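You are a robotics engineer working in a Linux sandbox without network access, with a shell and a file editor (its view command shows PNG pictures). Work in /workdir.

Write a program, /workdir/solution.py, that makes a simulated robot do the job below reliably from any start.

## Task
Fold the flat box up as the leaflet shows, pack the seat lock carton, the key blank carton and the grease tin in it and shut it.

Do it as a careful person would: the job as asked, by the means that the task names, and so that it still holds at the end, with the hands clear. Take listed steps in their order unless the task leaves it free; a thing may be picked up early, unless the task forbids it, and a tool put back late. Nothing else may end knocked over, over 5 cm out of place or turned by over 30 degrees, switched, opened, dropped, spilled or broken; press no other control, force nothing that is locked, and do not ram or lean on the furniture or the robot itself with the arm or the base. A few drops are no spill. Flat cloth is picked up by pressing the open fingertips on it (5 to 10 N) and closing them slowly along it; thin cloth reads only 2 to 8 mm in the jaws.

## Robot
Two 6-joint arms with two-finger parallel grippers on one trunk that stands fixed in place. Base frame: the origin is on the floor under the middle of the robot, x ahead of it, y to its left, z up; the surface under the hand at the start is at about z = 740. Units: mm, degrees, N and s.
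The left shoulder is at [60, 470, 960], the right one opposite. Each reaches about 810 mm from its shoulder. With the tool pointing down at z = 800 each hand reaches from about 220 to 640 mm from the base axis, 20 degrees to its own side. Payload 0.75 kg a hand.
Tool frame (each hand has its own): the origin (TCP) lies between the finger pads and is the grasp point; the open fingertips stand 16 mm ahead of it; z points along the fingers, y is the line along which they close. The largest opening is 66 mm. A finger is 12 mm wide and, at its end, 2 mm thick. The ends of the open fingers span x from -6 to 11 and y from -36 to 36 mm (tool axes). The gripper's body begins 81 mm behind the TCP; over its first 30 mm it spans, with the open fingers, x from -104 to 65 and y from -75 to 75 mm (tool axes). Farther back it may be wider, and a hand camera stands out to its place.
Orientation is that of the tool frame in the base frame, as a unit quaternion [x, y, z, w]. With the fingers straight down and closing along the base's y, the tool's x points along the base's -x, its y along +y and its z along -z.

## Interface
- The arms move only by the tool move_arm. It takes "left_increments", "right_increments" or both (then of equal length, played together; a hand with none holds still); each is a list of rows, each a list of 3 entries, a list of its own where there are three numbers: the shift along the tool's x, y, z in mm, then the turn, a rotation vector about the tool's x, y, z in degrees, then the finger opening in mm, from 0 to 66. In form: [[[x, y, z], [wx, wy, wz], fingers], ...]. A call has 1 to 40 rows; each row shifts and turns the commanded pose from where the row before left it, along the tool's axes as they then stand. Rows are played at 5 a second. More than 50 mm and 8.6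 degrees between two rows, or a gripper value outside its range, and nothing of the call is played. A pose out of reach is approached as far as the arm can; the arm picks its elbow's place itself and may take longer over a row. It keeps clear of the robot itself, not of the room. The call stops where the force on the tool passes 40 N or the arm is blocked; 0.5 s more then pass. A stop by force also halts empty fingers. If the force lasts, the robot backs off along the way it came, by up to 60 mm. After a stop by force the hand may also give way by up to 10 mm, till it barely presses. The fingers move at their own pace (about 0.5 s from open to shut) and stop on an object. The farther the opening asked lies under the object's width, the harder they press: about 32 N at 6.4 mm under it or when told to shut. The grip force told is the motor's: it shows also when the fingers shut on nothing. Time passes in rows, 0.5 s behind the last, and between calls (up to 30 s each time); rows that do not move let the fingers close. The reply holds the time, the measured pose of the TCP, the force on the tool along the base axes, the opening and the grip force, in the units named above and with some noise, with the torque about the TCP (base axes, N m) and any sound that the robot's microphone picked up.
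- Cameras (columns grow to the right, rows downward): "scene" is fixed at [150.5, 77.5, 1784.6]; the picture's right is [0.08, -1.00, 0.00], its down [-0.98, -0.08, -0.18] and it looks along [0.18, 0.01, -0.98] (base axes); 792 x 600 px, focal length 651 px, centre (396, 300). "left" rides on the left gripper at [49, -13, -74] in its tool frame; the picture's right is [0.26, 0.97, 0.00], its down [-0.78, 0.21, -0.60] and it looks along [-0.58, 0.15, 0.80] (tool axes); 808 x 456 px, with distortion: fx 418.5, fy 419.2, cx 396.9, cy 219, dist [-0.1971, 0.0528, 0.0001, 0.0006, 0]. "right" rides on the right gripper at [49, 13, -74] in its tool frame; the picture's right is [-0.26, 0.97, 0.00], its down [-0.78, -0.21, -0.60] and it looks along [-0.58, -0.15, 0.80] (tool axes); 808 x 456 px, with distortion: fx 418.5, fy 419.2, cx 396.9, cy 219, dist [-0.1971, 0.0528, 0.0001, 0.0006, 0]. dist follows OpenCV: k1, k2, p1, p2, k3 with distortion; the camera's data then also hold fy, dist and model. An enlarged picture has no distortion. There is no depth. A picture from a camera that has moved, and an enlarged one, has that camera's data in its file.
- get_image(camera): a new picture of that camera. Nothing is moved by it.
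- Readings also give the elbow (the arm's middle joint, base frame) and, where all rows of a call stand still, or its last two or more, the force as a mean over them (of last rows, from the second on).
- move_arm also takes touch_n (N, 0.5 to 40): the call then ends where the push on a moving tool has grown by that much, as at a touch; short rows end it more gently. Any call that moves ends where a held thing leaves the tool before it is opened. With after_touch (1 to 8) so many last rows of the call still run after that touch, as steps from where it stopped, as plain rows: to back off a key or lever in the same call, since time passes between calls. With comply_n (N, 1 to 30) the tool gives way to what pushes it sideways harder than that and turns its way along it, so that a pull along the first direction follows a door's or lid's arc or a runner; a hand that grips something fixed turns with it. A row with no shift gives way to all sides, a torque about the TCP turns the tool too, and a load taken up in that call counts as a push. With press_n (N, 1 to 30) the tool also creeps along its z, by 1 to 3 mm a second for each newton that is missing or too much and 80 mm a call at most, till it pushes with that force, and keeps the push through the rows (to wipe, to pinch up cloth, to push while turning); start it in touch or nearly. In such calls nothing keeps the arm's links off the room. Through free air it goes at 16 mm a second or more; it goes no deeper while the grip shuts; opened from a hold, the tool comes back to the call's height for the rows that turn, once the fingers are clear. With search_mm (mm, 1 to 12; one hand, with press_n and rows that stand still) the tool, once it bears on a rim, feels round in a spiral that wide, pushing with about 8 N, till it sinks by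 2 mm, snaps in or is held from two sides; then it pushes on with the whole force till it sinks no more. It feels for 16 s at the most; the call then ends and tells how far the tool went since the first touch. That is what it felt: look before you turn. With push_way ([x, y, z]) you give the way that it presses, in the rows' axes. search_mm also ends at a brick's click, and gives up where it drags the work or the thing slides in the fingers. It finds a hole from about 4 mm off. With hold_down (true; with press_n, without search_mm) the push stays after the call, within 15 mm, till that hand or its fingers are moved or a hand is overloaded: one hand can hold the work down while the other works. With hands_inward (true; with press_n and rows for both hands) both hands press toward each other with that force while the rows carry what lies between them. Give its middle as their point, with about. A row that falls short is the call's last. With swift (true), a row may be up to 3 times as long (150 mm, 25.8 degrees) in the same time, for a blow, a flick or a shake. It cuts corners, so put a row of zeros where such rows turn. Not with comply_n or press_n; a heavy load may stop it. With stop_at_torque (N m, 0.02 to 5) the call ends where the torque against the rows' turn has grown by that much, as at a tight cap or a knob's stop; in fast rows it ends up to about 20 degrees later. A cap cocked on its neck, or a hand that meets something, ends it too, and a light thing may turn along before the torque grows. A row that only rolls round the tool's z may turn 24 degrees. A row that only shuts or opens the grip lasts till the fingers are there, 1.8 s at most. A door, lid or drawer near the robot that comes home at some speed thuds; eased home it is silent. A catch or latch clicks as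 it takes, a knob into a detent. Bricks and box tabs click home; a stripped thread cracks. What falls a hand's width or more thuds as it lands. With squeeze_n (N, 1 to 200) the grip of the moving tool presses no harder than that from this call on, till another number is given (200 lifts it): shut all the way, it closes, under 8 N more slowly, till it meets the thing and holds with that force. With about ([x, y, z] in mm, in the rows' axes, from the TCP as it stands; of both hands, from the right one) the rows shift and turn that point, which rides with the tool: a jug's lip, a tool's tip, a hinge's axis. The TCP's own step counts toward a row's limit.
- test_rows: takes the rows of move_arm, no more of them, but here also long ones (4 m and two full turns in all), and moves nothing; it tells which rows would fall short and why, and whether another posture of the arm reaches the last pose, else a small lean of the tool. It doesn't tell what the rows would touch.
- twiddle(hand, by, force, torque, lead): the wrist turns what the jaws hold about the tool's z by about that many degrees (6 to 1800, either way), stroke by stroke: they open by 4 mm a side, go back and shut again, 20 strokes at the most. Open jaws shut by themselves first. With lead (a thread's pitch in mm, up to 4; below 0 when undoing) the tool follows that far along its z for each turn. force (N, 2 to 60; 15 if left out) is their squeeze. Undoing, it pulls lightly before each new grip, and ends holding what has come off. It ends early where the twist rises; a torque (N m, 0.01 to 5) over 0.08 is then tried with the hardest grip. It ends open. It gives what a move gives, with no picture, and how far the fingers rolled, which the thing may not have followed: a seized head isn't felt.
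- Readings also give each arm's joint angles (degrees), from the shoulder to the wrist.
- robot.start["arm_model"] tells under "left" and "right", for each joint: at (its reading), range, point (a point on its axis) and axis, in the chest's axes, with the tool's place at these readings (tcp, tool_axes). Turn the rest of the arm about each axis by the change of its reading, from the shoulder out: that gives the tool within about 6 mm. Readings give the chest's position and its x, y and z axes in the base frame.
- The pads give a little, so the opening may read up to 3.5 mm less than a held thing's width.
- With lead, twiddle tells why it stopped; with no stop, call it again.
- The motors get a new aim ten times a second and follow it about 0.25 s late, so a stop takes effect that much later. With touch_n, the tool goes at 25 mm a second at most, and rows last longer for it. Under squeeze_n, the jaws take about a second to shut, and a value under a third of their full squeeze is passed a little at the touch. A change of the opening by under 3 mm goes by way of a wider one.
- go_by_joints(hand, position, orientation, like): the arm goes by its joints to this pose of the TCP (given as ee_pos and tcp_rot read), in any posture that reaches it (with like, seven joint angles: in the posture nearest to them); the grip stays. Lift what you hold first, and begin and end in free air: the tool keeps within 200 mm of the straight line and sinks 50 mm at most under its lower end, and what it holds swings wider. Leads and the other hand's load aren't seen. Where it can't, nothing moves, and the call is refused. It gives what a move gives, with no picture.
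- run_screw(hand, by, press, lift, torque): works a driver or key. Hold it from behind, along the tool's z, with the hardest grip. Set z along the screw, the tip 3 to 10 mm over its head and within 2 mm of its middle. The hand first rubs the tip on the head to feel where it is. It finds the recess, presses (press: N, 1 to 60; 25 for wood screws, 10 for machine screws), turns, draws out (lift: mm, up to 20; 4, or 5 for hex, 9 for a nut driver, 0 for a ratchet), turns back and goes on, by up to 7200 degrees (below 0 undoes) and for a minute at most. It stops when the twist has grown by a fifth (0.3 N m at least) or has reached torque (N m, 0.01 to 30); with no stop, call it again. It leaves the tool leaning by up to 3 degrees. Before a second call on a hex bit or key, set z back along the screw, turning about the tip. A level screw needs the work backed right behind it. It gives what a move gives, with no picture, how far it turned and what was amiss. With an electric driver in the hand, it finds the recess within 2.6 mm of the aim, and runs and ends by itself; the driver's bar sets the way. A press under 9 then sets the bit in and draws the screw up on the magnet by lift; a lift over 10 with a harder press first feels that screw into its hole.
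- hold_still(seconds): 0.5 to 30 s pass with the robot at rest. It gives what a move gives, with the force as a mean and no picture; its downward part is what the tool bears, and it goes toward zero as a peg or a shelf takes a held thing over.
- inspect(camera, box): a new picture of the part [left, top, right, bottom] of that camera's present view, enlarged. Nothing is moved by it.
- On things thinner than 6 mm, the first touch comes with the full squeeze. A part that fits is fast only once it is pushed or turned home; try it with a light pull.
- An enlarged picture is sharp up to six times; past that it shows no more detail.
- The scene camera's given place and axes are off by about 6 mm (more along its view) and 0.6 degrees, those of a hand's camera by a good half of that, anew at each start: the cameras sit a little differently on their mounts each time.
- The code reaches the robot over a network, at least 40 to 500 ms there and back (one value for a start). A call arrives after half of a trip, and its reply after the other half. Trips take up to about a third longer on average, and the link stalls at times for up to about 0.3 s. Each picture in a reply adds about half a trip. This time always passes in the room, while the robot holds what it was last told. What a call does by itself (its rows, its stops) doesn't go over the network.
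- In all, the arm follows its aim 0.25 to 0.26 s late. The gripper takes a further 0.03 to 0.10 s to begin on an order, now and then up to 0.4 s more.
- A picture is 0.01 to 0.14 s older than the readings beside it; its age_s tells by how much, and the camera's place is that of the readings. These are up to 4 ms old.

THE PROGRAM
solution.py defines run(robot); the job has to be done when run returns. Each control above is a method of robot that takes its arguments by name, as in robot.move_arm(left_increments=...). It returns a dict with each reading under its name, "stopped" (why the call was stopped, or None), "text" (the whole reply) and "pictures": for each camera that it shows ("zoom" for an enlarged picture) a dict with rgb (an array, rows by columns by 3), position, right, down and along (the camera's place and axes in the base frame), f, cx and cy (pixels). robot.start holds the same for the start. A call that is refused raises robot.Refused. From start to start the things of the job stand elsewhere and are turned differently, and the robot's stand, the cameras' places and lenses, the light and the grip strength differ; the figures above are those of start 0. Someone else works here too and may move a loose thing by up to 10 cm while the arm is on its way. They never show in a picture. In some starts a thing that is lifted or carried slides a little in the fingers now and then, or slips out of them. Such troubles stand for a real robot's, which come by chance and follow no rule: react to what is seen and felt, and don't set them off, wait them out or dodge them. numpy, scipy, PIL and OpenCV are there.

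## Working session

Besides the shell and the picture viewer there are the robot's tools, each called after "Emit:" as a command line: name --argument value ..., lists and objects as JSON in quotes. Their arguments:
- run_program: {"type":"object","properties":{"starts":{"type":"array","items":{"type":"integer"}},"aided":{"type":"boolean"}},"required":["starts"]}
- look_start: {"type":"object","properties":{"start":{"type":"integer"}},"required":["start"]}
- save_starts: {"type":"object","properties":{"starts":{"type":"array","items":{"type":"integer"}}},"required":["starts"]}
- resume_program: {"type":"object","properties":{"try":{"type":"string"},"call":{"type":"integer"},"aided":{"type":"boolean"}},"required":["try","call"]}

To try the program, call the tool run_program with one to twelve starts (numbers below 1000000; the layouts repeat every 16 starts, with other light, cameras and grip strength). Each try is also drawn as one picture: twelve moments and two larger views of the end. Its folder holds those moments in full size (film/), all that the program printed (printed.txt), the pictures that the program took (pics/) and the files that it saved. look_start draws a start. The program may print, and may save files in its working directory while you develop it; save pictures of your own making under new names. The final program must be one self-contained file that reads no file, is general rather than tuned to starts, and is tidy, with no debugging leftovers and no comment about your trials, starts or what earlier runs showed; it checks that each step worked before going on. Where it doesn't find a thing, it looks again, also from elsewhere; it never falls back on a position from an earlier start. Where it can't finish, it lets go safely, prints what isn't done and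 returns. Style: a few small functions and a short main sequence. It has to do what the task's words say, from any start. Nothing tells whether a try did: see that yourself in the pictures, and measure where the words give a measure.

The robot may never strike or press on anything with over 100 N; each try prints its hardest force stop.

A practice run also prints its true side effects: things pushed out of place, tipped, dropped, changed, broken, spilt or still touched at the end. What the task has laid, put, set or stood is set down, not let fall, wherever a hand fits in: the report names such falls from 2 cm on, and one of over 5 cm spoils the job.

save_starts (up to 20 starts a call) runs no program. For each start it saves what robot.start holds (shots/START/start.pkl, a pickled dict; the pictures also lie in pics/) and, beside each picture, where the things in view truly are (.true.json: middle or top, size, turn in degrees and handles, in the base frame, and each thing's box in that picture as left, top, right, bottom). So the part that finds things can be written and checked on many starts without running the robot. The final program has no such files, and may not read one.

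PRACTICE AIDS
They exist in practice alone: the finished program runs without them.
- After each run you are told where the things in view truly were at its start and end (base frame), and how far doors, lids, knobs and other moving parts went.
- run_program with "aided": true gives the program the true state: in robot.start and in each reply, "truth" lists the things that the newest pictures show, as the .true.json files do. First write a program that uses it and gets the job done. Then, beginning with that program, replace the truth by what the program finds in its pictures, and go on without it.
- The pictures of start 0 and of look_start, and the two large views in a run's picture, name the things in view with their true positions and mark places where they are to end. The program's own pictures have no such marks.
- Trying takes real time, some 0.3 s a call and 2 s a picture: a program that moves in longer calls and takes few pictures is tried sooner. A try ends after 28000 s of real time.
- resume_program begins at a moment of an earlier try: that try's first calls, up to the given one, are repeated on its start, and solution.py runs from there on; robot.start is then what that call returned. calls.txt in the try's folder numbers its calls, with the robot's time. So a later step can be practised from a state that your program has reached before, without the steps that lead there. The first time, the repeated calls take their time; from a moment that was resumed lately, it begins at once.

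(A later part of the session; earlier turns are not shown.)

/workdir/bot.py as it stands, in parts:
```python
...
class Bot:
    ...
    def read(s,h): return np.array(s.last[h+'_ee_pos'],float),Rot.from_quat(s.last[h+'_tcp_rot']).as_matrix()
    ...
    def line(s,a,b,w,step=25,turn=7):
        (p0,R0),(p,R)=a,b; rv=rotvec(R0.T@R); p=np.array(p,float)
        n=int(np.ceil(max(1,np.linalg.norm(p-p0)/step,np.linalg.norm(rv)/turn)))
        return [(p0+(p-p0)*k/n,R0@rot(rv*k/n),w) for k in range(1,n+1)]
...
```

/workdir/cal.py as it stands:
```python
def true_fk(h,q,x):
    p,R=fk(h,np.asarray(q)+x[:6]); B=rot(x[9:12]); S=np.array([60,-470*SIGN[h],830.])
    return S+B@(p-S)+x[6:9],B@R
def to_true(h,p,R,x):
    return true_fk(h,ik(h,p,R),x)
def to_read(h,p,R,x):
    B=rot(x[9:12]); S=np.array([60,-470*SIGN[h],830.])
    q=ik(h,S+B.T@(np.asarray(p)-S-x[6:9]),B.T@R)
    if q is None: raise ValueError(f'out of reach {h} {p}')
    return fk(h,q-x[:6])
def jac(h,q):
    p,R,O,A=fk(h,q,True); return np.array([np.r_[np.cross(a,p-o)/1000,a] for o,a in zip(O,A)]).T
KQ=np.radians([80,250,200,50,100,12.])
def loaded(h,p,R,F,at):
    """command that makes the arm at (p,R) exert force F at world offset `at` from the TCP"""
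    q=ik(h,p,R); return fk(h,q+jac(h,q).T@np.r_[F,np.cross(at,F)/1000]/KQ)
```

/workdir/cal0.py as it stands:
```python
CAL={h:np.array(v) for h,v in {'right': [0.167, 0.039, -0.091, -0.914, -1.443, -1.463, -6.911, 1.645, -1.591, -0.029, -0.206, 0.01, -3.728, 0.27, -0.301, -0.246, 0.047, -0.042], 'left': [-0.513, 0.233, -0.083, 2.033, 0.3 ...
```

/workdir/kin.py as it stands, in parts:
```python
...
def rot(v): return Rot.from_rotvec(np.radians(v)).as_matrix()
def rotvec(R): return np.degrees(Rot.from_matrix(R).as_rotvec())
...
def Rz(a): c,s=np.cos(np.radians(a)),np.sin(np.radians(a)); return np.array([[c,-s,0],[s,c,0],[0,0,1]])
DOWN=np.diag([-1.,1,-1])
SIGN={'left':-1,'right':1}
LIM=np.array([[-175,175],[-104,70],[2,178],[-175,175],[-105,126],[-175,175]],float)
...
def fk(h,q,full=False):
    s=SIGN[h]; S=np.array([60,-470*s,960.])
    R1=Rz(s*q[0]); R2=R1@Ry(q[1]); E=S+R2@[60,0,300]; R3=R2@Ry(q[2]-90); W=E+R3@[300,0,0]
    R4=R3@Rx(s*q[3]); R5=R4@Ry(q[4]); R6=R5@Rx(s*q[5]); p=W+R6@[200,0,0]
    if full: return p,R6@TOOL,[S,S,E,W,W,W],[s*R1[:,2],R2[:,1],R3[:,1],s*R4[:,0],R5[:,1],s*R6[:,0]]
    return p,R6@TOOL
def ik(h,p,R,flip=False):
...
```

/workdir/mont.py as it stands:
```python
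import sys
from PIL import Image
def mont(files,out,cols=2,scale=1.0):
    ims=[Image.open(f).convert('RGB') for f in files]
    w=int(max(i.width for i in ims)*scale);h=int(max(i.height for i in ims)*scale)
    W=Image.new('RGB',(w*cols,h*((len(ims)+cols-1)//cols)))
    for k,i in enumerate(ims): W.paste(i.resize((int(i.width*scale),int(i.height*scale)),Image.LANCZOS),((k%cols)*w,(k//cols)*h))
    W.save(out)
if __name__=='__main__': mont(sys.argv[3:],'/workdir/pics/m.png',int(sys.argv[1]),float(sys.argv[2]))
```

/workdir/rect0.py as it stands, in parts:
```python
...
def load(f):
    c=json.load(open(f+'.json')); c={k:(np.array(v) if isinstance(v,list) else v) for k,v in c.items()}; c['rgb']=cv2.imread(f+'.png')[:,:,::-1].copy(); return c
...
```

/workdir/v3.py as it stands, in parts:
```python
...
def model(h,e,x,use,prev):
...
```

Emit:
run_program --starts '[0,5]' --aided true

```text
start 0: the program ran to its end; ended at 110 s after 90 calls; force stops 0; side effects: none; picture: runs/008_start0/film.png
truly, at the start (base frame, mm): flat box middle [374.0, 86.0, 741.0], turned 9.0 degrees; seat lock carton middle [328.0, -274.0, 751.0], turned -96.0 degrees; flat box inside top [374.0, 88.0, 743.0], turned 9.0 degrees; key blank carton middle [487.0, -122.0, 749.0], turned 166.0 degrees; grease tin middle [358.0, 450.0, 750.0], turned -23.0 degrees; flat box inner wall middle [397.0, -58.0, 741.0], turned to 0.0 degrees (shut 90.0, open 0.0); flat box wall top middle [393.0, -32.0, 741.0], turned to -0.0 degrees (shut 90.0, open 0.0); flat box left front ear middle [285.0, -24.0, 741.0], turned to -0.0 degrees (shut 90.0, open 0.0); flat box front wall middle [389.0, -5.0, 741.0], turned to -0.0 degrees (shut 90.0, open 0.0); flat box lid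 middle [345.0, 264.0, 741.0], turned to 0.0 degrees (shut 90.0, open 0.0); flat box back wall middle [359.0, 178.0, 741.0], turned to -0.0 degrees (shut 90.0, open 0.0); flat box left side middle [270.0, 70.0, 741.0], turned to -0.0 degrees (shut 90.0, open 0.0); flat box right front ear middle [493.0, 9.0, 741.0], turned to -0.0 degrees (shut 90.0, open 0.0); flat box right lid wing middle [438.0, 282.0, 741.0], turned to 0.0 degrees (shut 90.0, open 0.0); flat box left lid wing middle [251.0, 252.0, 741.0], turned to 0.0 degrees (shut 90.0, open 0.0); flat box right back ear middle [463.0, 194.0, 741.0], turned to 0.0 degrees (shut 90.0, open 0.0)
truly, at the end (base frame, mm): flat box middle [374.0, 86.0, 741.0], turned 9.0 degrees; seat lock carton middle [328.0, -274.0, 751.0], turned -96.0 degrees; flat box inside top [374.0, 88.0, 743.0], turned 9.0 degrees; key blank carton middle [487.0, -122.0, 749.0], turned 166.0 degrees; grease tin middle [358.0, 450.0, 750.0], turned -23.0 degrees; flat box back wall middle [359.0, 178.0, 741.0], turned to -0.0 degrees (shut 90.0, open 0.0); flat box inner wall middle [397.0, -58.0, 741.0], turned to 0.0 degrees (shut 90.0, open 0.0); flat box wall top middle [393.0, -32.0, 741.0], turned to -0.0 degrees (shut 90.0, open 0.0); flat box right side middle [478.0, 103.0, 741.0], turned to -0.0 degrees (shut 90.0, open 0.0); flat box right back ear middle [463.0, 194.0, 741.0], turned to 0.0 degrees (shut 90.0, open 0.0); flat box front wall middle [389.0, -5.0, 741.0], turned to -0.0 degrees (shut 90.0, open 0.0); flat box left side middle [270.0, 70.0, 741.0], turned to -0.0 degrees (shut 90.0, open 0.0); flat box left back ear middle [256.0, 161.0, 741.0], turned to 0.0 degrees (shut 90.0, open 0.0); flat box lid middle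 [345.0, 264.0, 741.0], turned to 0.0 degrees (shut 90.0, open 0.0); flat box left front ear middle [285.0, -24.0, 741.0], turned to -0.0 degrees (shut 90.0, open 0.0); flat box right lid wing middle [438.0, 282.0, 741.0], turned to 0.0 degrees (shut 90.0, open 0.0)
truly, parts that move: flat box inner wall turns from 90 (shut) to 0 (open) degrees: 0 at the start, 0 to 0 on the way, 0 at the end; flat box wall top turns from 90 (shut) to 0 (open) degrees: -0 at the start, -0 to -0 on the way, -0 at the end; flat box left front ear turns from 90 (shut) to 0 (open) degrees: -0 at the start, -0 to -0 on the way, -0 at the end; flat box front wall turns from 90 (shut) to 0 (open) degrees: -0 at the start, -0 to -0 on the way, -0 at the end; flat box lid turns from 90 (shut) to 0 (open) degrees: 0 at the start, 0 to 0 on the way, 0 at the end; flat box back wall turns from 90 (shut) to 0 (open) degrees: -0 at the start, -0 to -0 on the way, -0 at the end; flat box left side turns from 90 (shut) to 0 (open) degrees: -0 at the start, -0 to -0 on the way, -0 at the end; flat box right front ear turns from 90 (shut) to 0 (open) degrees: -0 at the start, -0 to -0 on the way, -0 at the end

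start 5: the program ran to its end; ended at 109 s after 90 calls; force stops 0; side effects: none; picture: runs/008_start5/film.png
truly, at the start (base frame, mm): flat box middle [475.0, 20.0, 741.0], turned -14.0 degrees; seat lock carton middle [442.0, -217.0, 751.0], turned -175.0 degrees; flat box inside top [475.0, 22.0, 743.0], turned -14.0 degrees; key blank carton middle [463.0, -324.0, 749.0], turned -7.0 degrees; grease tin middle [669.0, 398.0, 750.0], turned 157.0 degrees; flat box left back ear middle [395.0, 135.0, 741.0], turned to 0.0 degrees (shut 90.0, open 0.0); flat box left lid wing middle [428.0, 221.0, 741.0], turned to 0.0 degrees (shut 90.0, open 0.0); flat box back wall middle [497.0, 110.0, 741.0], turned to -0.0 degrees (shut 90.0, open 0.0); flat box lid middle [519.0, 195.0, 741.0], turned to -0.0 degrees (shut 90.0, open 0.0); flat box left side middle [373.0, 46.0, 741.0], turned to -0.0 degrees (shut 90.0, open 0.0); flat box inner wall middle [439.0, -122.0, 741.0], turned to 0.0 degrees (shut 90.0, open 0.0); flat box wall top middle [445.0, -96.0, 741.0], turned to -0.0 degrees (shut 90.0, open 0.0); flat box lid flap middle [539.0, 275.0, 741.0], turned to 0.0 degrees (shut 90.0, open 0.0); flat box front wall middle [452.0, -70.0, 741.0], turned to -0.0 degrees (shut 90.0, open 0.0); flat box left front ear middle [350.0, -46.0, 741.0], turned to -0.0 degrees (shut 90.0, open 0.0); flat box right front ear middle [553.0, -98.0, 741.0], turned to -0.0 degrees (shut 90.0, open 0.0)
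truly, at the end (base frame, mm): flat box middle [475.0, 20.0, 741.0], turned -14.0 degrees; seat lock carton middle [442.0, -217.0, 751.0], turned -175.0 degrees; flat box inside top [475.0, 22.0, 743.0], turned -14.0 degrees; key blank carton middle [463.0, -324.0, 749.0], turned -7.0 degrees; grease tin middle [669.0, 398.0, 750.0], turned 157.0 degrees; flat box left back ear middle [395.0, 135.0, 741.0], turned to 0.0 degrees (shut 90.0, open 0.0); flat box inner wall middle [439.0, -122.0, 741.0], turned to 0.0 degrees (shut 90.0, open 0.0); flat box wall top middle [445.0, -96.0, 741.0], turned to -0.0 degrees (shut 90.0, open 0.0); flat box front wall middle [452.0, -70.0, 741.0], turned to -0.0 degrees (shut 90.0, open 0.0); flat box left lid wing middle [428.0, 221.0, 741.0], turned to 0.0 degrees (shut 90.0, open 0.0); flat box left front ear middle [350.0, -46.0, 741.0], turned to -0.0 degrees (shut 90.0, open 0.0); flat box left side middle [373.0, 46.0, 741.0], turned to -0.0 degrees (shut 90.0, open 0.0); flat box back wall middle [497.0, 110.0, 741.0], turned to -0.0 degrees (shut 90.0, open 0.0); flat box lid middle [519.0, 195.0, 741.0], turned to -0.0 degrees (shut 90.0, open 0.0); flat box right front ear middle [553.0, -98.0, 741.0], turned to -0.0 degrees (shut 90.0, open 0.0); flat box lid flap middle [539.0, 275.0, 741.0], turned to 0.0 degrees (shut 90.0, open 0.0)
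truly, parts that move: flat box left back ear turns from 90 (shut) to 0 (open) degrees: 0 at the start, 0 to 0 on the way, 0 at the end; flat box left lid wing turns from 90 (shut) to 0 (open) degrees: 0 at the start, 0 to 0 on the way, 0 at the end; flat box back wall turns from 90 (shut) to 0 (open) degrees: -0 at the start, -0 to -0 on the way, -0 at the end; flat box lid turns from 90 (shut) to 0 (open) degrees: -0 at the start, -0 to -0 on the way, -0 at the end; flat box left side turns from 90 (shut) to 0 (open) degrees: -0 at the start, -0 to -0 on the way, -0 at the end; flat box inner wall turns from 90 (shut) to 0 (open) degrees: 0 at the start, 0 to 0 on the way, 0 at the end; flat box wall top turns from 90 (shut) to 0 (open) degrees: -0 at the start, -0 to -0 on the way, -0 at the end; flat box lid flap turns from 90 (shut) to 0 (open) degrees: 0 at the start, 0 to 0 on the way, 0 at the end
```

```bash
cd /workdir; cat > plot.py <<'E'
import numpy as np,cv2
def panel(series,xr,yr,title='',size=(260,230)):
    im=np.full((size[1],size[0],3),255,np.uint8); f=lambda x,y:(int((x-xr[0])/(xr[1]-xr[0])*(size[0]-1)),int((yr[1]-y)/(yr[1]-yr[0])*(size[1]-1)))
    for y in np.arange(np.ceil(yr[0]*2)/2,yr[1],.5): cv2.line(im,f(xr[0],y),f(xr[1],y),(120,)*3 if abs(y)<1e-6 else (220,)*3)
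    cols=[(255,0,0),(0,150,0),(0,0,255),(200,0,200),(0,160,200),(100,100,0)]
    for k,(x,y) in enumerate(series): cv2.polylines(im,[np.array([f(a,b) for a,b in zip(x,y)],np.int32)],False,cols[k%6])
    cv2.putText(im,title,(3,12),0,.4,(0,0,0)); cv2.rectangle(im,(0,0),(size[0]-1,size[1]-1),(0,0,0)); return im
E
python3 - <<'E'
import pickle,numpy as np,cv2
from plot import panel
rows=[]
for s in (0,5):
    L=pickle.load(open(f'runs/008_start{s}/log.pkl','rb'))
    for h in ('right','left'):
        rows.append(np.hstack([panel([([e[2][h][1][j]-e[2][h][0][j] for e in L if e[0]==k],[e[2][h][2][j]-e[2][h][1][j] for e in L if e[0]==k]) for k in range(3)],(-2.6,2.6),(-1.3,1.3),f'{s} {h} J{j+1} err vs cmd') for j in range(6)]))
cv2.imwrite('pics/m.png',np.vstack(rows))
E
```

```text
(no output)
```

View /workdir/pics/m.png

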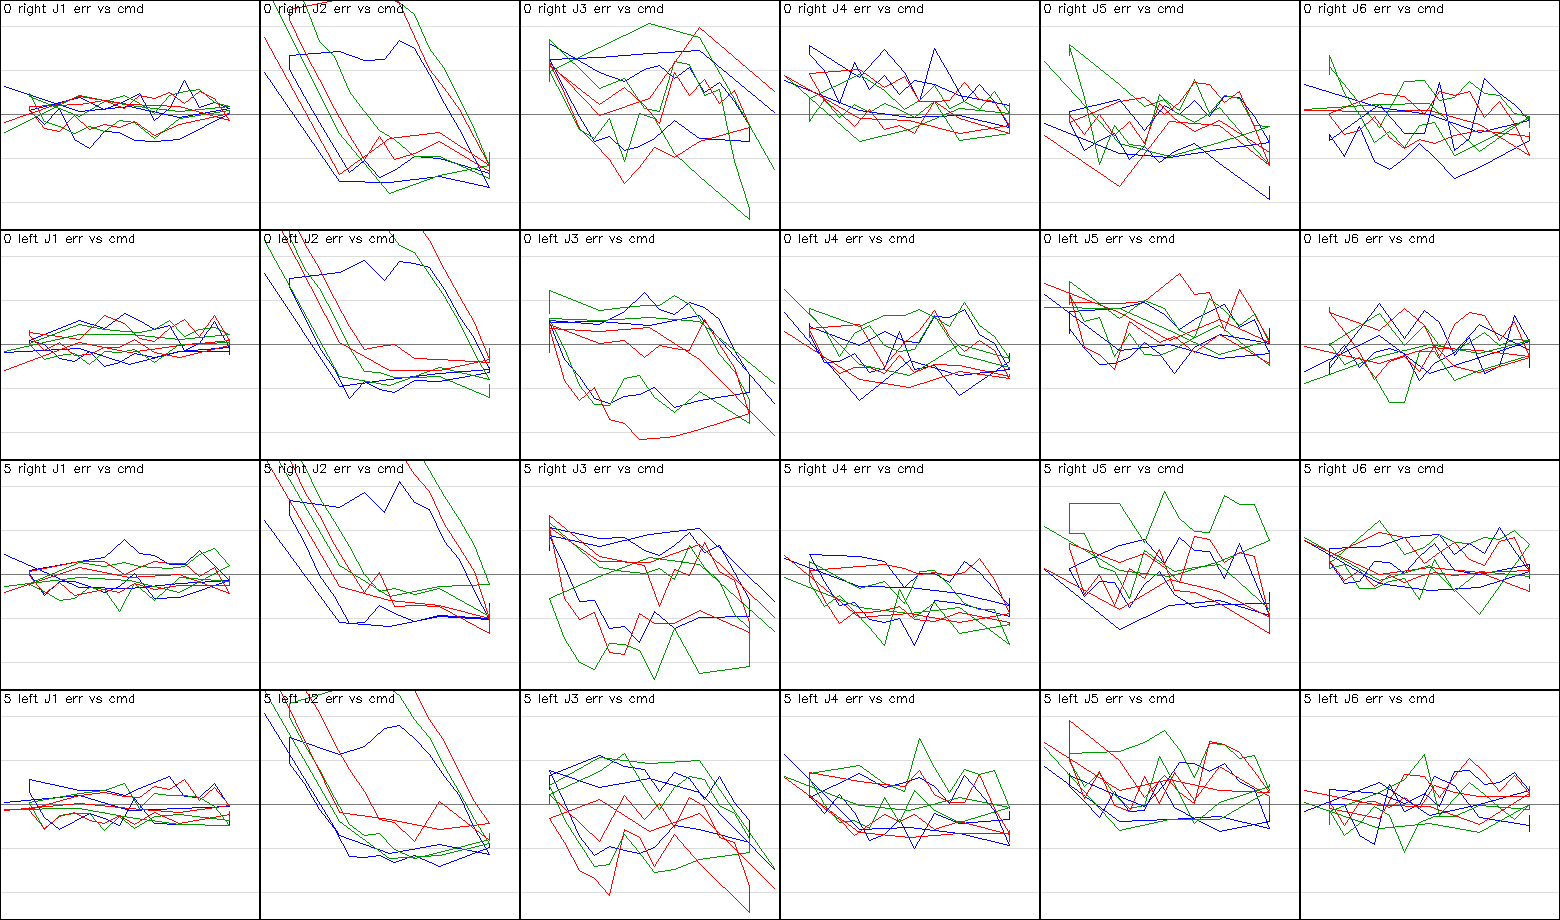

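```bash
cd /workdir; python3 - <<'E'
for f in ('kin','model','cal'): exec(open(f+'.py').read())
np.set_printoptions(precision=2,suppress=True,linewidth=200)
def grav(h,q):
    p,R,O,A=fk(h,q,True); S,E,W=O[0],O[2],O[3]
    ms=[(1,.8,(S+E)/2),(2,.55,(E+W)/2+(W-E)*.1),(4,.9,W+R[:,2]*80-R[:,0]*8)]
    return np.array([sum(m*np.cross(c-O[j],[0,0,-9.81e-3])@A[j] for k,m,c in ms if k>=j or (k==4)) for j in range(6)])
for k in range(3):
    U=[];D=[]
    for s in (0,5):
        L=[e for e in pickle.load(open(f'runs/008_start{s}/log.pkl','rb')) if e[0]==k]
        for h in SIGN:
            E=np.array([e[2][h][2]-e[2][h][1] for e in L]); U.append(E[[3,4,23,24,25,26]].mean(0)); D.append(E[[11,12,13,14]].mean(0)); q=L[0][2][h][0]
    print(q.round(),'g',grav(h,q)); print('  +',np.mean(U,0),np.std(U,0)); print('  -',np.mean(D,0),np.std(D,0))
E
```

```text
[ 39.  11. 118.   0.  50.  39.] g [0.   4.97 2.83 0.03 0.05 0.  ]
  + [-0.12 -0.52  0.42 -0.22 -0.28 -0.08] [0.02 0.1  0.09 0.22 0.16 0.19]
  - [ 0.17  0.75 -0.42  0.26  0.2   0.12] [0.04 0.07 0.14 0.21 0.13 0.19]
[45. 48. 60.  8. 66. 42.] g [ 0.    8.35  3.59 -0.04  0.13  0.01]
  + [-0.09 -0.42  0.32 -0.16 -0.02 -0.13] [0.07 0.13 0.15 0.21 0.09 0.08]
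  - [ 0.12  1.55 -0.74  0.19  0.56  0.24] [0.03 0.21 0.15 0.17 0.15 0.07]
[ 37.  45.  68.  15.  88. -56.] g [ 0.    7.77  3.14 -0.22 -0.21  0.03]
  + [-0.09 -0.33  0.14 -0.3  -0.09 -0.09] [0.04 0.12 0.16 0.14 0.22 0.13]
  - [ 0.11  1.53 -0.64  0.21  0.31  0.21] [0.05 0.16 0.23 0.16 0.19 0.09]
```

```bash
cd /workdir; cat > bot.py <<'E'
SHORT={'flat box':'box','flat box inner wall':'inner','flat box wall top':'top','flat box front wall':'front','flat box back wall':'back','flat box lid':'lid','flat box lid flap':'flap'}
for a,n in (('left','-'),('right','+')):
    for k,v in (('side','side'),('front ear','fear'),('back ear','bear'),('lid wing','wing')): SHORT[f'flat box {a} {k}']=v+n
UP=np.array([0,0,1.]); TIPX,TIPZ=3.,16.
def band(h,q,way):
    p,R,O,A=fk(h,q,True); r=np.hypot(*(O[3]-O[0])[:2]); up=np.clip(.75+(r-350)*.0038,.5,1.6)
    hi=np.array([.11,.45,.58,.2,.12,.1]); lo=-np.array([.13,up,.3,.2,.33,.17])
    return lo+(hi-lo)*(way+1)/2
class Bot:
    def __init__(s,robot,cal):
        s.r=robot; s.last=robot.start; s.cal=cal; s.log=[]; s.raw={}; s.cmd={}; s.q={}; s.way={}
        s.w={h:robot.start[h+'_width'] for h in SIGN}
        for h in SIGN: s.sync(h)
    def sync(s,h):
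        s.raw[h]=s.read(h); s.cmd[h]=s.pose(h); s.q[h]=ik(h,*s.raw[h]); s.way[h]=np.zeros(6)
    def read(s,h): return np.array(s.last[h+'_ee_pos'],float),Rot.from_quat(s.last[h+'_tcp_rot']).as_matrix()
    def pose(s,h): return to_true(h,*s.read(h),s.cal[h])
    def row(s,h,p,R,w,F=None,at=None):
        q=ik(h,*to_read(h,p,R,s.cal[h]))
        if min((q-LIM[:,0]).min(),(LIM[:,1]-q).min())<4 or np.abs(q-s.q[h]).max()>60: raise ValueError(f'limit {h} {q} {s.q[h]}')
        s.way[h]=np.clip(s.way[h]+(q-s.q[h])/.12,-1,1); s.q[h]=q; qc=q+band(h,q,s.way[h])
        if F is not None: qc=qc+jac(h,q).T@np.r_[F,np.cross(at-p,F)/1000]/KQ
        pr,Rr=fk(h,qc); p0,R0=s.raw[h]; s.raw[h]=pr,Rr; s.cmd[h]=np.array(p,float),R; s.w[h]=w
        return [(R0.T@(pr-p0)).tolist(),rotvec(R0.T@Rr).tolist(),float(np.clip(w,0,66))]
    def play(s,paths,**kw):
        n=max(len(v) for v in paths.values())
        for i in range(0,n,40):
            a={h+'_increments':[s.row(h,*e) for e in (path+path[-1:]*n)[i:min(n,i+40)]] for h,path in paths.items()}
            s.last=s.r.move_arm(**a,**kw)
            if s.last['stopped']:
                print('STOP',s.last['stopped'][:90])
                for h in paths: s.sync(h)
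                break
        return s.last
    def line(s,a,b,w,step=25,turn=6):
        (p0,R0),(p,R)=a,b; rv=rotvec(R0.T@R); p=np.array(p,float)
        n=int(np.ceil(max(1,np.linalg.norm(p-p0)/step,np.linalg.norm(rv)/turn)))
        return [(p0+(p-p0)*k/n,R0@rot(rv*k/n),w) for k in range(1,n+1)]
    def go(s,h,p,R=None,w=None,step=25,turn=6,**kw):
        return s.play({h:s.line(s.cmd[h],(p,s.cmd[h][1] if R is None else R),s.w[h] if w is None else w,step,turn)},**kw)
    def settle(s,h,tol=1.2,n=3):
        for _ in range(n):
            if np.linalg.norm(s.pose(h)[0]-s.cmd[h][0])<tol: break
            e=s.q[h]-ik(h,*s.read(h)); s.way[h]=np.where(np.abs(e)>.1,np.clip(np.sign(e)*np.maximum(1,s.way[h]*np.sign(e)+np.abs(e)/.5),-2,2),s.way[h]*.7)
            q=s.q[h]; pr,Rr=fk(h,q+band(h,q,s.way[h])); p0,R0=s.raw[h]; s.raw[h]=pr,Rr
            s.last=s.r.move_arm(**{h+'_increments':[[(R0.T@(pr-p0)).tolist(),rotvec(R0.T@Rr).tolist(),float(s.w[h])]]})
    def rep(s,h,tag=''):
        p,R=s.pose(h); snd=[l for l in s.last['text'].split('\n') if ':' not in l or 'sound' in l or 'heard' in l]
        print(tag,h[0],'err',p-s.cmd[h][0],'rot',rotvec(R@s.cmd[h][1].T),'F',s.last[h+'_wrist_force'],'w',s.last[h+'_width'],s.last[h+'_grip_force'],*snd)
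    def state(s,tag='',box=None,cam=None):
        r=s.r.get_image(camera=cam) if cam else s.r.inspect(camera='scene',box=box) if box else s.r.get_image(camera='scene'); T={SHORT.get(t['name'],t['name']):t for t in r['truth']}
        b=T.get('box',{}); print('   ',tag,b.get('centre'),b.get('yaw'),b.get('tilt'),' '.join(f"{k}:{t['now']:.0f}" for k,t in sorted(T.items()) if 'now' in t and abs(t['now'])>.6)); return T
def park(b,h): b.go(h,[260,-480*SIGN[h],1000],DOWN,66)
def hand(z,y):
    z=np.array(z,float); z/=np.linalg.norm(z); y=y-z*(y@z); y/=np.linalg.norm(y); return np.stack([np.cross(y,z),y,z],1)
def cs(a): return np.cos(np.radians(a)),np.sin(np.radians(a))
E
cat > e4.py <<'E'
def run(robot):
    b=Bot(robot,CAL); park(b,'right'); h='left'
    C=np.array([374,86,740.]); B=Rz(9.15); W=lambda *v:C+B@np.array(v,float)
    Z=[280,150,520,360]
    u=B@[1,0,0]; H=W(81.5,20,0); sg=1
    def st(phi,w,a=-10,z=2.8,F=0):
        c,s=cs(phi); yo=c*u+s*UP; R=hand(s*u-c*UP,sg*yo); tip=H+a*u+z*UP
        return (tip-R@[TIPX,0,TIPZ]+yo*w/2,R,w,-F*UP,tip)
    p,R=st(-3,64,z=60)[:2]; print(ik(h,p,R)); b.go(h,p,R,64); b.go(h,st(-3,64,z=10)[0],step=8); b.rep(h); b.settle(h); b.rep(h,'settled')
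    b.play({h:[st(-3,64,z=6),st(-3,64,z=3),st(-3,64,F=6),st(-3,64,F=12)]}); b.rep(h,'press'); b.state('',cam=h)
    b.play({h:[st(-3,w,F=12) for w in (60,55,55)]}); b.rep(h,'pinch'); b.state('',cam=h)
    for phi,w in ((2,55),(8,55),(15,52),(22,49),(30,44),(30,36),(25,28),(15,20),(5,14)):
        b.play({h:[st(phi,w,F=12)]*1} if 0 else {h:[st(phi0+(phi-phi0)*k,w,F=12) for phi0 in [locals().get('ph',-3)] for k in (.5,1)]}); ph=phi; b.rep(h,f'{phi} {w}'); b.state('',cam=h)
    b.play({h:[st(5,60,F=12)]*3}); b.state('open',cam=h)
    b.go(h,b.cmd[h][0]+[0,0,100]); park(b,h); b.state('end',Z); robot.hold_still(seconds=20); b.state('later',Z)
E
python3 - <<'E'
s=open('/workdir/e4.py').read()
s=s.replace("b.play({h:[st(phi,w,F=12)]*1} if 0 else {h:[st(phi0+(phi-phi0)*k,w,F=12) for phi0 in [locals().get('ph',-3)] for k in (.5,1)]})","b.play({h:[st(ph+(phi-ph)*k,w,F=12) for k in (.5,1)]})").replace("sg=1\n","sg=1; ph=-3\n")
open('/workdir/e4.py','w').write(s)
E
cat > mk <<'E'
#!/bin/bash
cd /workdir; cat kin.py model.py cal.py cal0.py bot.py "$@" > solution.py
E
chmod +x mk; ./mk e4.py
```

```text
(no output)
```

Emit:
run_program --starts '[0]' --aided true

```text
start 0: the program crashed; ended at 27 s after 31 calls; force stops 0; side effects: spares box is still touched; picture: runs/009_start0/film.png
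truly, at the start (base frame, mm): flat box middle [374.0, 86.0, 741.0], turned 9.0 degrees; seat lock carton middle [328.0, -274.0, 751.0], turned -96.0 degrees; flat box inside top [374.0, 88.0, 743.0], turned 9.0 degrees; key blank carton middle [487.0, -122.0, 749.0], turned 166.0 degrees; grease tin middle [358.0, 450.0, 750.0], turned -23.0 degrees; flat box inner wall middle [397.0, -58.0, 741.0], turned to 0.0 degrees (shut 90.0, open 0.0); flat box wall top middle [393.0, -32.0, 741.0], turned to -0.0 degrees (shut 90.0, open 0.0); flat box left front ear middle [285.0, -24.0, 741.0], turned to -0.0 degrees (shut 90.0, open 0.0); flat box front wall middle [389.0, -5.0, 741.0], turned to -0.0 degrees (shut 90.0, open 0.0); flat box lid middle [345.0, 264.0, 741.0], turned to 0.0 degrees (shut 90.0, open 0.0); flat box back wall middle [359.0, 178.0, 741.0], turned to -0.0 degrees (shut 90.0, open 0.0); flat box left side middle [270.0, 70.0, 741.0], turned to -0.0 degrees (shut 90.0, open 0.0); flat box right front ear middle [493.0, 9.0, 741.0], turned to -0.0 degrees (shut 90.0, open 0.0); flat box right lid wing middle [438.0, 282.0, 741.0], turned to 0.0 degrees (shut 90.0, open 0.0); flat box left lid wing middle [251.0, 252.0, 741.0], turned to 0.0 degrees (shut 90.0, open 0.0); flat box right back ear middle [463.0, 194.0, 741.0], turned to 0.0 degrees (shut 90.0, open 0.0)
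truly, at the end (base frame, mm): flat box middle [366.0, 89.0, 741.0], turned 10.0 degrees; seat lock carton middle [328.0, -274.0, 751.0], turned -96.0 degrees; flat box inside top [366.0, 90.0, 743.0], turned 10.0 degrees; key blank carton middle [487.0, -122.0, 749.0], turned 166.0 degrees; flat box right side middle [469.0, 107.0, 742.0], turned to 0.2 degrees (shut 90.0, open 0.0); flat box right front ear middle [486.0, 13.0, 742.0], turned to -0.0 degrees (shut 90.0, open 0.0); flat box back wall middle [350.0, 180.0, 742.0], turned to 0.2 degrees (shut 90.0, open 0.0); flat box front wall middle [382.0, -3.0, 742.0], turned to 0.3 degrees (shut 90.0, open 0.0); flat box right lid wing middle [427.0, 286.0, 742.0], turned to 0.1 degrees (shut 90.0, open 0.0); flat box wall top middle [386.0, -29.0, 742.0], turned to -0.0 degrees (shut 90.0, open 0.0); flat box inner wall middle [391.0, -55.0, 742.0], turned to -0.0 degrees (shut 90.0, open 0.0); flat box lid middle [335.0, 266.0, 742.0], turned to 0.0 degrees (shut 90.0, open 0.0); box leaflet middle [670.0, 75.0, 873.0], turned -90.0 degrees; flat box left side middle [262.0, 71.0, 742.0], turned to -0.0 degrees (shut 90.0, open 0.0); flat box left back ear middle [247.0, 162.0, 742.0], turned to 0.1 degrees (shut 90.0, open 0.0); flat box left front ear middle [279.0, -23.0, 742.0], turned to -0.0 degrees (shut 90.0, open 0.0)
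truly, parts that move: flat box inner wall turns from 90 (shut) to 0 (open) degrees: 0 at the start, 0 to 0 on the way, -0 at the end; flat box wall top turns from 90 (shut) to 0 (open) degrees: -0 at the start, -0 to -0 on the way, -0 at the end; flat box left front ear turns from 90 (shut) to 0 (open) degrees: -0 at the start, -0 to -0 on the way, -0 at the end; flat box front wall turns from 90 (shut) to 0 (open) degrees: -0 at the start, -0 to 0.3 on the way, 0.3 at the end; flat box lid turns from 90 (shut) to 0 (open) degrees: 0 at the start, -0.1 to 0 on the way, 0 at the end; flat box back wall turns from 90 (shut) to 0 (open) degrees: -0 at the start, -0 to 0.2 on the way, 0.2 at the end; flat box left side turns from 90 (shut) to 0 (open) degrees: -0 at the start, -0 to -0 on the way, -0 at the end; flat box right front ear turns from 90 (shut) to 0 (open) degrees: -0 at the start, -0 to -0 on the way, -0 at the end
3.1 -42.2]
 l err [-0.3  0.3 -1.4] rot [0.2 0.1 0.1] F [1.2, -1.4, 4.1] w 65.9 0.0
settled l err [-0.2  1.6 -1.2] rot [ 0.4  0.1 -0.1] F [-11.6, 9.8, 2.3] w 65.9 0.1
press l err [1.6 0.  1.2] rot [ 0.3 -0.3  0.4] F [-5.3, 3.9, 19.5] w 65.1 0.0
     [374.0, 86.0, 741.0] 9.0 0 
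pinch l err [4.9 1.9 1.1] rot [-0.  -0.6  0.3] F [13.9, -9.8, 6.1] w 54.4 0.2
     [375.0, 87.0, 741.0] 10.0 0 
2 55 l err [4.4 2.2 0.8] rot [-0.1 -0.1  0.7] F [12.9, -10.3, 6.7] w 54.4 0.1
     [375.0, 87.0, 741.0] 10.0 0 
8 55 l err [3.5 2.8 0.9] rot [-0.4  0.1  0.6] F [10.9, -8.6, 6.5] w 54.0 0.1
     [374.0, 88.0, 741.0] 10.0 0 
15 52 l err [3.3 3.4 0.8] rot [-0.3 -0.   0.9] F [10.1, -9.4, 7.2] w 51.4 0.0
     [374.0, 88.0, 741.0] 10.0 0 
22 49 l err [3.1 3.2 1. ] rot [-0.1  0.2  0.9] F [9.9, -9.2, 6.1] w 47.7 0.0
     [374.0, 88.0, 741.0] 10.0 0 
30 44 l err [3.3 3.9 1.1] rot [-0.4  0.3  1.1] F [9.5, -9.4, 6.3] w 42.5 0.2
     [374.0, 89.0, 741.0] 10.0 0 
30 36 l err [3.9 5.1 1.2] rot [-0.3  0.   0.7] F [10.4, -9.5, 5.9] w 34.8 0.0
     [375.0, 89.0, 741.0] 10.0 0 
25 28 l err [3.3 5.6 0.7] rot [0.5 0.1 0.1] F [-6.3, 9.0, 20.1] w 26.6 0.0
     [373.0, 90.0, 741.0] 10.0 0 
15 20 l err [5.1 6.  0.9] rot [ 0.3 -0.1 -0.1] F [-3.5, 7.0, 17.1] w 19.6 0.1
     [375.0, 90.0, 741.0] 10.0 0 
5 14 l err [5.7 5.9 0.6] rot [ 0.3 -0.   0.1] F [-0.9, 4.5, 17.2] w 12.9 0.1
     [375.0, 90.0, 741.0] 10.0 0 
    open [366.0, 89.0, 741.0] 10.0 0 
Traceback (most recent call last):
  File "solution.py", line 147, in run
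    b.go(h,b.cmd[h][0]+[0,0,100]); park(b,h); b.state('end',Z); robot.hold_still(seconds=20); b.state('later',Z)
    ~~~~^^^^^^^^^^^^^^^^^^^^^^^^^
  File "solution.py", line 116, in go
    return s.play({h:s.line(s.cmd[h],(p,s.cmd[h][1] if R is None else R),s.w[h] if w is None else w,step,turn)},**kw)
           ~~~~~~^^^^^^^^^^^^^^^^^^^^^^^^^^^^^^^^^^^^^^^^^^^^^^^^^^^^^^^^^^^^^^^^^^^^^^^^^^^^^^^^^^^^^^^^^^^^^^^^^^^^
  File "solution.py", line 105, in play
    s.last=s.r.move_arm(**a,**kw)
           ~~~~~~~~~~~~^^^^^^^^^^
Refused: row 1 steps farther than a row can; nothing moved
```

```bash
cd /workdir/runs/009_start0/pics; python3 /workdir/mont.py 2 .9 $(ls *left.png | sed -n '2,5p')
```

```text
(no output)
```

View /workdir/pics/m.png

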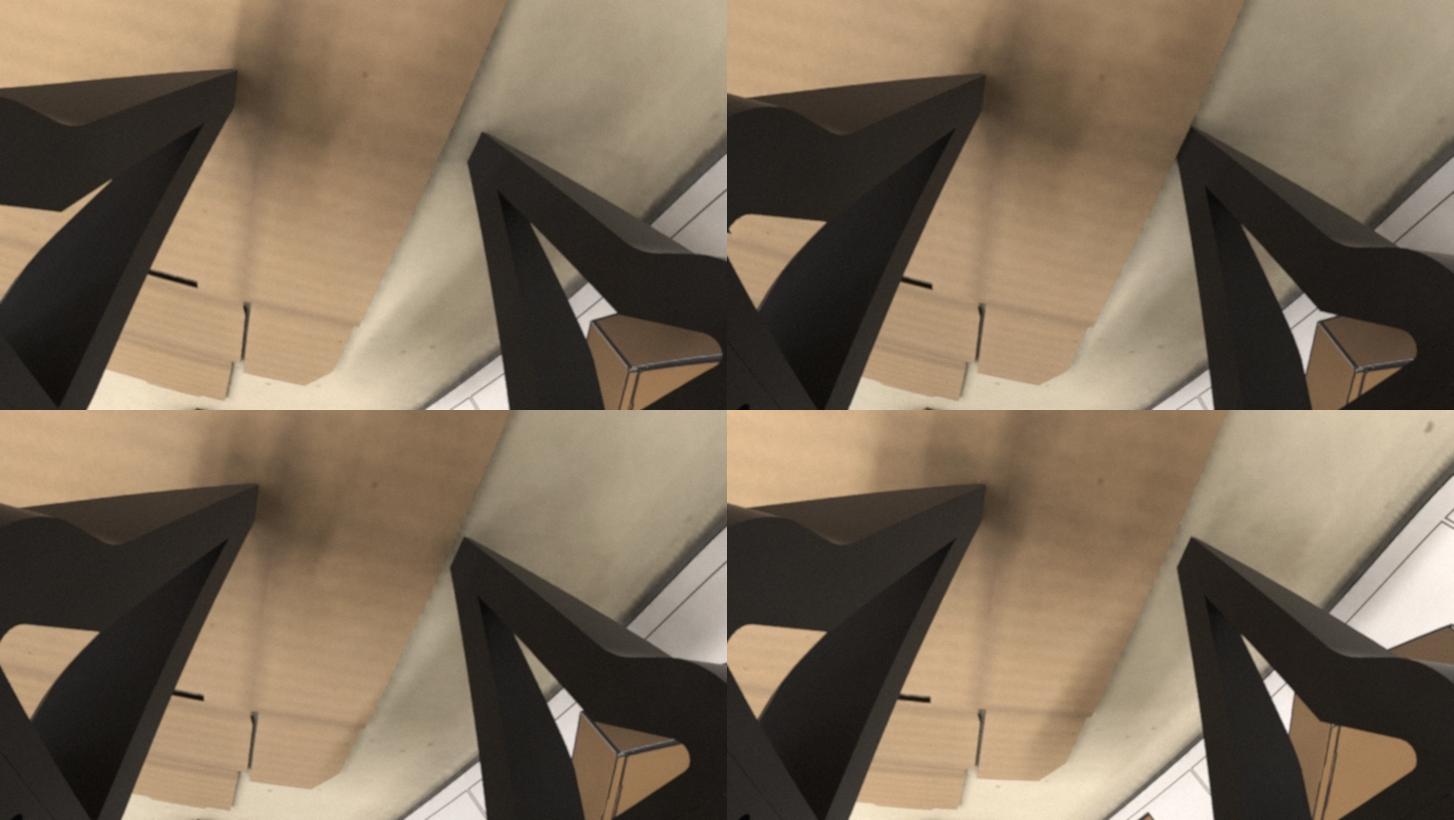

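```bash
cd /workdir; cat > e4.py <<'E'
def run(robot):
    b=Bot(robot,CAL); park(b,'right'); h='left'
    C=np.array([374,86,740.]); B=Rz(9.15); W=lambda *v:C+B@np.array(v,float)
    Z=[280,150,520,360]
    u=B@[1,0,0]; H=W(81.5,20,0); sg=1; ph=-2
    def st(phi,w,a=-15,z=2.8,F=0,wc=None):
        c,s=cs(phi); yo=c*u+s*UP; R=hand(s*u-c*UP,sg*yo); tip=H+a*u+z*UP
        return (tip-R@[TIPX,0,TIPZ]+yo*w/2,R,w if wc is None else wc,-F*UP,tip)
    p,R=st(ph,66,z=60)[:2]; b.go(h,p,R,66); b.go(h,st(ph,66,z=10)[0],step=8); b.rep(h); b.settle(h); b.rep(h,'settled')
    b.play({h:[st(ph,66,z=6),st(ph,66,z=3),st(ph,66,F=6),st(ph,66,F=12)]}); b.rep(h,'press'); b.state('',cam=h)
    b.play({h:[st(ph,w,F=12,wc=0) for w in (62,62,62)]},squeeze_n=5); b.rep(h,'pinch'); b.state('',cam=h)
    for phi in (2,8,15,22,30):
        w=b.last[h+'_width']
        b.play({h:[st(ph+(phi-ph)*k,w,F=12,wc=0) for k in (.5,1)]}); ph=phi; b.rep(h,f'{phi} {w}'); b.state('',cam=h)
    b.go(h,b.cmd[h][0]+[0,0,10],w=50); b.state('open',cam=h)
    b.go(h,b.cmd[h][0]+[0,0,100]); park(b,h); b.state('end',Z); robot.hold_still(seconds=20); b.state('later',Z)
E
python3 - <<'E'
s=open('/workdir/bot.py').read()
s=s.replace("def go(s,h,p,R=None,w=None,step=25,turn=6,**kw):","def go(s,h,p,R=None,w=None,step=22,turn=5,**kw):")
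open('/workdir/bot.py','w').write(s)
E
./mk e4.py
```

```text
(no output)
```

Emit:
run_program --starts '[0]' --aided true

```text
start 0: the program ran to its end; ended at 49 s after 24 calls; force stops 0; side effects: none; picture: runs/010_start0/film.png
truly, at the start (base frame, mm): flat box middle [374.0, 86.0, 741.0], turned 9.0 degrees; seat lock carton middle [328.0, -274.0, 751.0], turned -96.0 degrees; flat box inside top [374.0, 88.0, 743.0], turned 9.0 degrees; key blank carton middle [487.0, -122.0, 749.0], turned 166.0 degrees; grease tin middle [358.0, 450.0, 750.0], turned -23.0 degrees; flat box inner wall middle [397.0, -58.0, 741.0], turned to 0.0 degrees (shut 90.0, open 0.0); flat box wall top middle [393.0, -32.0, 741.0], turned to -0.0 degrees (shut 90.0, open 0.0); flat box left front ear middle [285.0, -24.0, 741.0], turned to -0.0 degrees (shut 90.0, open 0.0); flat box front wall middle [389.0, -5.0, 741.0], turned to -0.0 degrees (shut 90.0, open 0.0); flat box lid middle [345.0, 264.0, 741.0], turned to 0.0 degrees (shut 90.0, open 0.0); flat box back wall middle [359.0, 178.0, 741.0], turned to -0.0 degrees (shut 90.0, open 0.0); flat box left side middle [270.0, 70.0, 741.0], turned to -0.0 degrees (shut 90.0, open 0.0); flat box right front ear middle [493.0, 9.0, 741.0], turned to -0.0 degrees (shut 90.0, open 0.0); flat box right lid wing middle [438.0, 282.0, 741.0], turned to 0.0 degrees (shut 90.0, open 0.0); flat box left lid wing middle [251.0, 252.0, 741.0], turned to 0.0 degrees (shut 90.0, open 0.0); flat box right back ear middle [463.0, 194.0, 741.0], turned to 0.0 degrees (shut 90.0, open 0.0)
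truly, at the end (base frame, mm): flat box middle [363.0, 85.0, 741.0], turned 9.0 degrees; seat lock carton middle [328.0, -274.0, 751.0], turned -96.0 degrees; flat box inside top [362.0, 87.0, 743.0], turned 9.0 degrees; key blank carton middle [487.0, -122.0, 749.0], turned 166.0 degrees; grease tin middle [358.0, 450.0, 750.0], turned -23.0 degrees; flat box lid flap middle [321.0, 345.0, 741.0], turned to -0.0 degrees (shut 90.0, open 0.0); flat box lid middle [334.0, 263.0, 741.0], turned to -0.0 degrees (shut 90.0, open 0.0); flat box left lid wing middle [240.0, 251.0, 742.0], turned to 0.0 degrees (shut 90.0, open 0.0); flat box right lid wing middle [427.0, 281.0, 742.0], turned to 0.1 degrees (shut 90.0, open 0.0); flat box back wall middle [348.0, 177.0, 741.0], turned to 0.0 degrees (shut 90.0, open 0.0); flat box left back ear middle [244.0, 159.0, 742.0], turned to 0.1 degrees (shut 90.0, open 0.0); flat box right back ear middle [452.0, 193.0, 742.0], turned to 0.2 degrees (shut 90.0, open 0.0)
truly, parts that move: flat box inner wall turns from 90 (shut) to 0 (open) degrees: 0 at the start, 0 to 0 on the way, 0 at the end; flat box wall top turns from 90 (shut) to 0 (open) degrees: -0 at the start, -0 to -0 on the way, 0 at the end; flat box left front ear turns from 90 (shut) to 0 (open) degrees: -0 at the start, -0 to -0 on the way, -0 at the end; flat box front wall turns from 90 (shut) to 0 (open) degrees: -0 at the start, -0 to 0.2 on the way, 0.2 at the end; flat box lid turns from 90 (shut) to 0 (open) degrees: 0 at the start, 0 to 0 on the way, -0 at the end; flat box back wall turns from 90 (shut) to 0 (open) degrees: -0 at the start, -0 to 0.1 on the way, 0 at the end; flat box left side turns from 90 (shut) to 0 (open) degrees: -0 at the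 start, -0 to -0 on the way, 0 at the end; flat box right front ear turns from 90 (shut) to 0 (open) degrees: -0 at the start, -0 to 0.4 on the way, 0.4 at the end
 l err [-0.5 -0.  -0.7] rot [ 0.  -0.  -0.3] F [1.9, -1.9, 4.2] w 65.9 0.0
settled l err [-0.5 -0.  -0.7] rot [ 0.  -0.  -0.3] F [1.9, -1.9, 4.2] w 65.9 0.0
press l err [-0.5  0.3  0.4] rot [-0.1  0.  -0.3] F [0.5, -0.5, 21.0] w 65.9 0.0
     [374.0, 86.0, 741.0] 9.0 0 
pinch l err [-0.3  0.4  0.8] rot [ 0.1 -0.2 -0.2] F [11.7, -8.3, 5.8] w 60.3 6.6
     [373.0, 86.0, 741.0] 9.0 0 side+:1
2 60.3 l err [0.4 0.8 0.6] rot [ 0.   0.1 -0.2] F [12.5, -10.5, 5.9] w 60.3 6.3
     [373.0, 86.0, 741.0] 9.0 0 side+:6
8 60.3 l err [0.2 0.8 0.8] rot [-0.2  0.3 -0.1] F [10.6, -8.8, 6.3] w 59.9 5.2
     [374.0, 86.0, 741.0] 9.0 0 
15 59.9 l err [-4.8 -0.4 -1.5] rot [ 0.2  0.8 -0.1] F [5.3, -7.3, 8.0] w 42.5 0.1
     [376.0, 86.0, 741.0] 9.0 0 
22 42.5 l err [-3.   1.2 -3.2] rot [0.2 0.6 0.2] F [6.7, -7.1, 3.2] w 18.9 0.2
     [382.0, 88.0, 741.0] 10.0 0 
30 18.9 l err [ 2.6  5.1 -2.9] rot [-0.   0.5  0.9] F [8.6, -8.3, 3.9] w 0.7 0.0
     [382.0, 89.0, 741.0] 10.0 0 
    open [363.0, 85.0, 741.0] 9.0 0 
    end [363.0, 85.0, 741.0] 9.0 0 
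    later [363.0, 85.0, 741.0] 9.0 0
```

```bash
cd /workdir/runs/010_start0/pics; python3 - <<'E'
import glob
from PIL import Image
F=sorted(glob.glob('*left.png'))[2:6]; W=Image.new('RGB',(1600,400))
for i,f in enumerate(F): W.paste(Image.open(f).crop((420,80,620,280)).resize((400,400),Image.LANCZOS).point(lambda v:255*(v/255)**.7),(400*i,0))
W.save('/workdir/pics/m.png')
E
cd /workdir; cat > e4.py <<'E'
def frame(b):
    T=b.state('frame'); t=T['box']; C=np.array([*t['centre'][:2],740.]); B=Rz(t['yaw']); return C,B
def run(robot):
    b=Bot(robot,CAL); park(b,'right'); h='left'; park(b,h)
    Z=[280,150,520,360]
    for sq,F,n in ((10,15,5),(18,22,5),(10,15,2)):
        C,B=frame(b); W=lambda *v:C+B@np.array(v,float)
        u=B@[1,0,0]; H=W(81.5,20,0); sg=1; ph=-2
        def st(phi,w,a=-15,z=2.8,F=0,wc=None):
            c,s=cs(phi); yo=c*u+s*UP; R=hand(s*u-c*UP,sg*yo); tip=H+a*u+z*UP
            return (tip-R@[TIPX,0,TIPZ]+yo*w/2,R,w if wc is None else wc,-F*UP,tip)
        p,R=st(ph,66,z=60)[:2]; b.go(h,p,R,66); b.go(h,st(ph,66,z=10)[0],step=8); b.settle(h)
        b.play({h:[st(ph,66,z=6),st(ph,66,z=3),st(ph,66,F=F/2),st(ph,66,F=F)]}); b.rep(h,'press')
        b.play({h:[st(ph,w,F=F,wc=0) for w in (62,61)]},squeeze_n=sq); b.rep(h,'pinch')
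        b.play({h:[st(ph+15*k/n,59,F=F,wc=0) for k in range(1,n+1)]}); b.rep(h,'roll'); T=b.state('',cam=h)
        if T['side+']['now']>5:
            for phi in (19,25,30,30):
                b.play({h:[st(phi,b.last[h+'_width'],F=F,wc=0)]}); b.rep(h,f'{phi}'); T=b.state('',cam=h)
        p,R=b.pose(h); w=b.last[h+'_width']; b.go(h,p+[0,0,5],R,w+3); b.go(h,p+[0,0,15],R,w+10); b.state('open',cam=h)
        b.go(h,p+[0,0,100]); park(b,h)
        if T['side+']['now']>5: break
    b.state('end',Z); robot.hold_still(seconds=20); b.state('later',Z)
E
./mk e4.py
```

```text
(no output)
```

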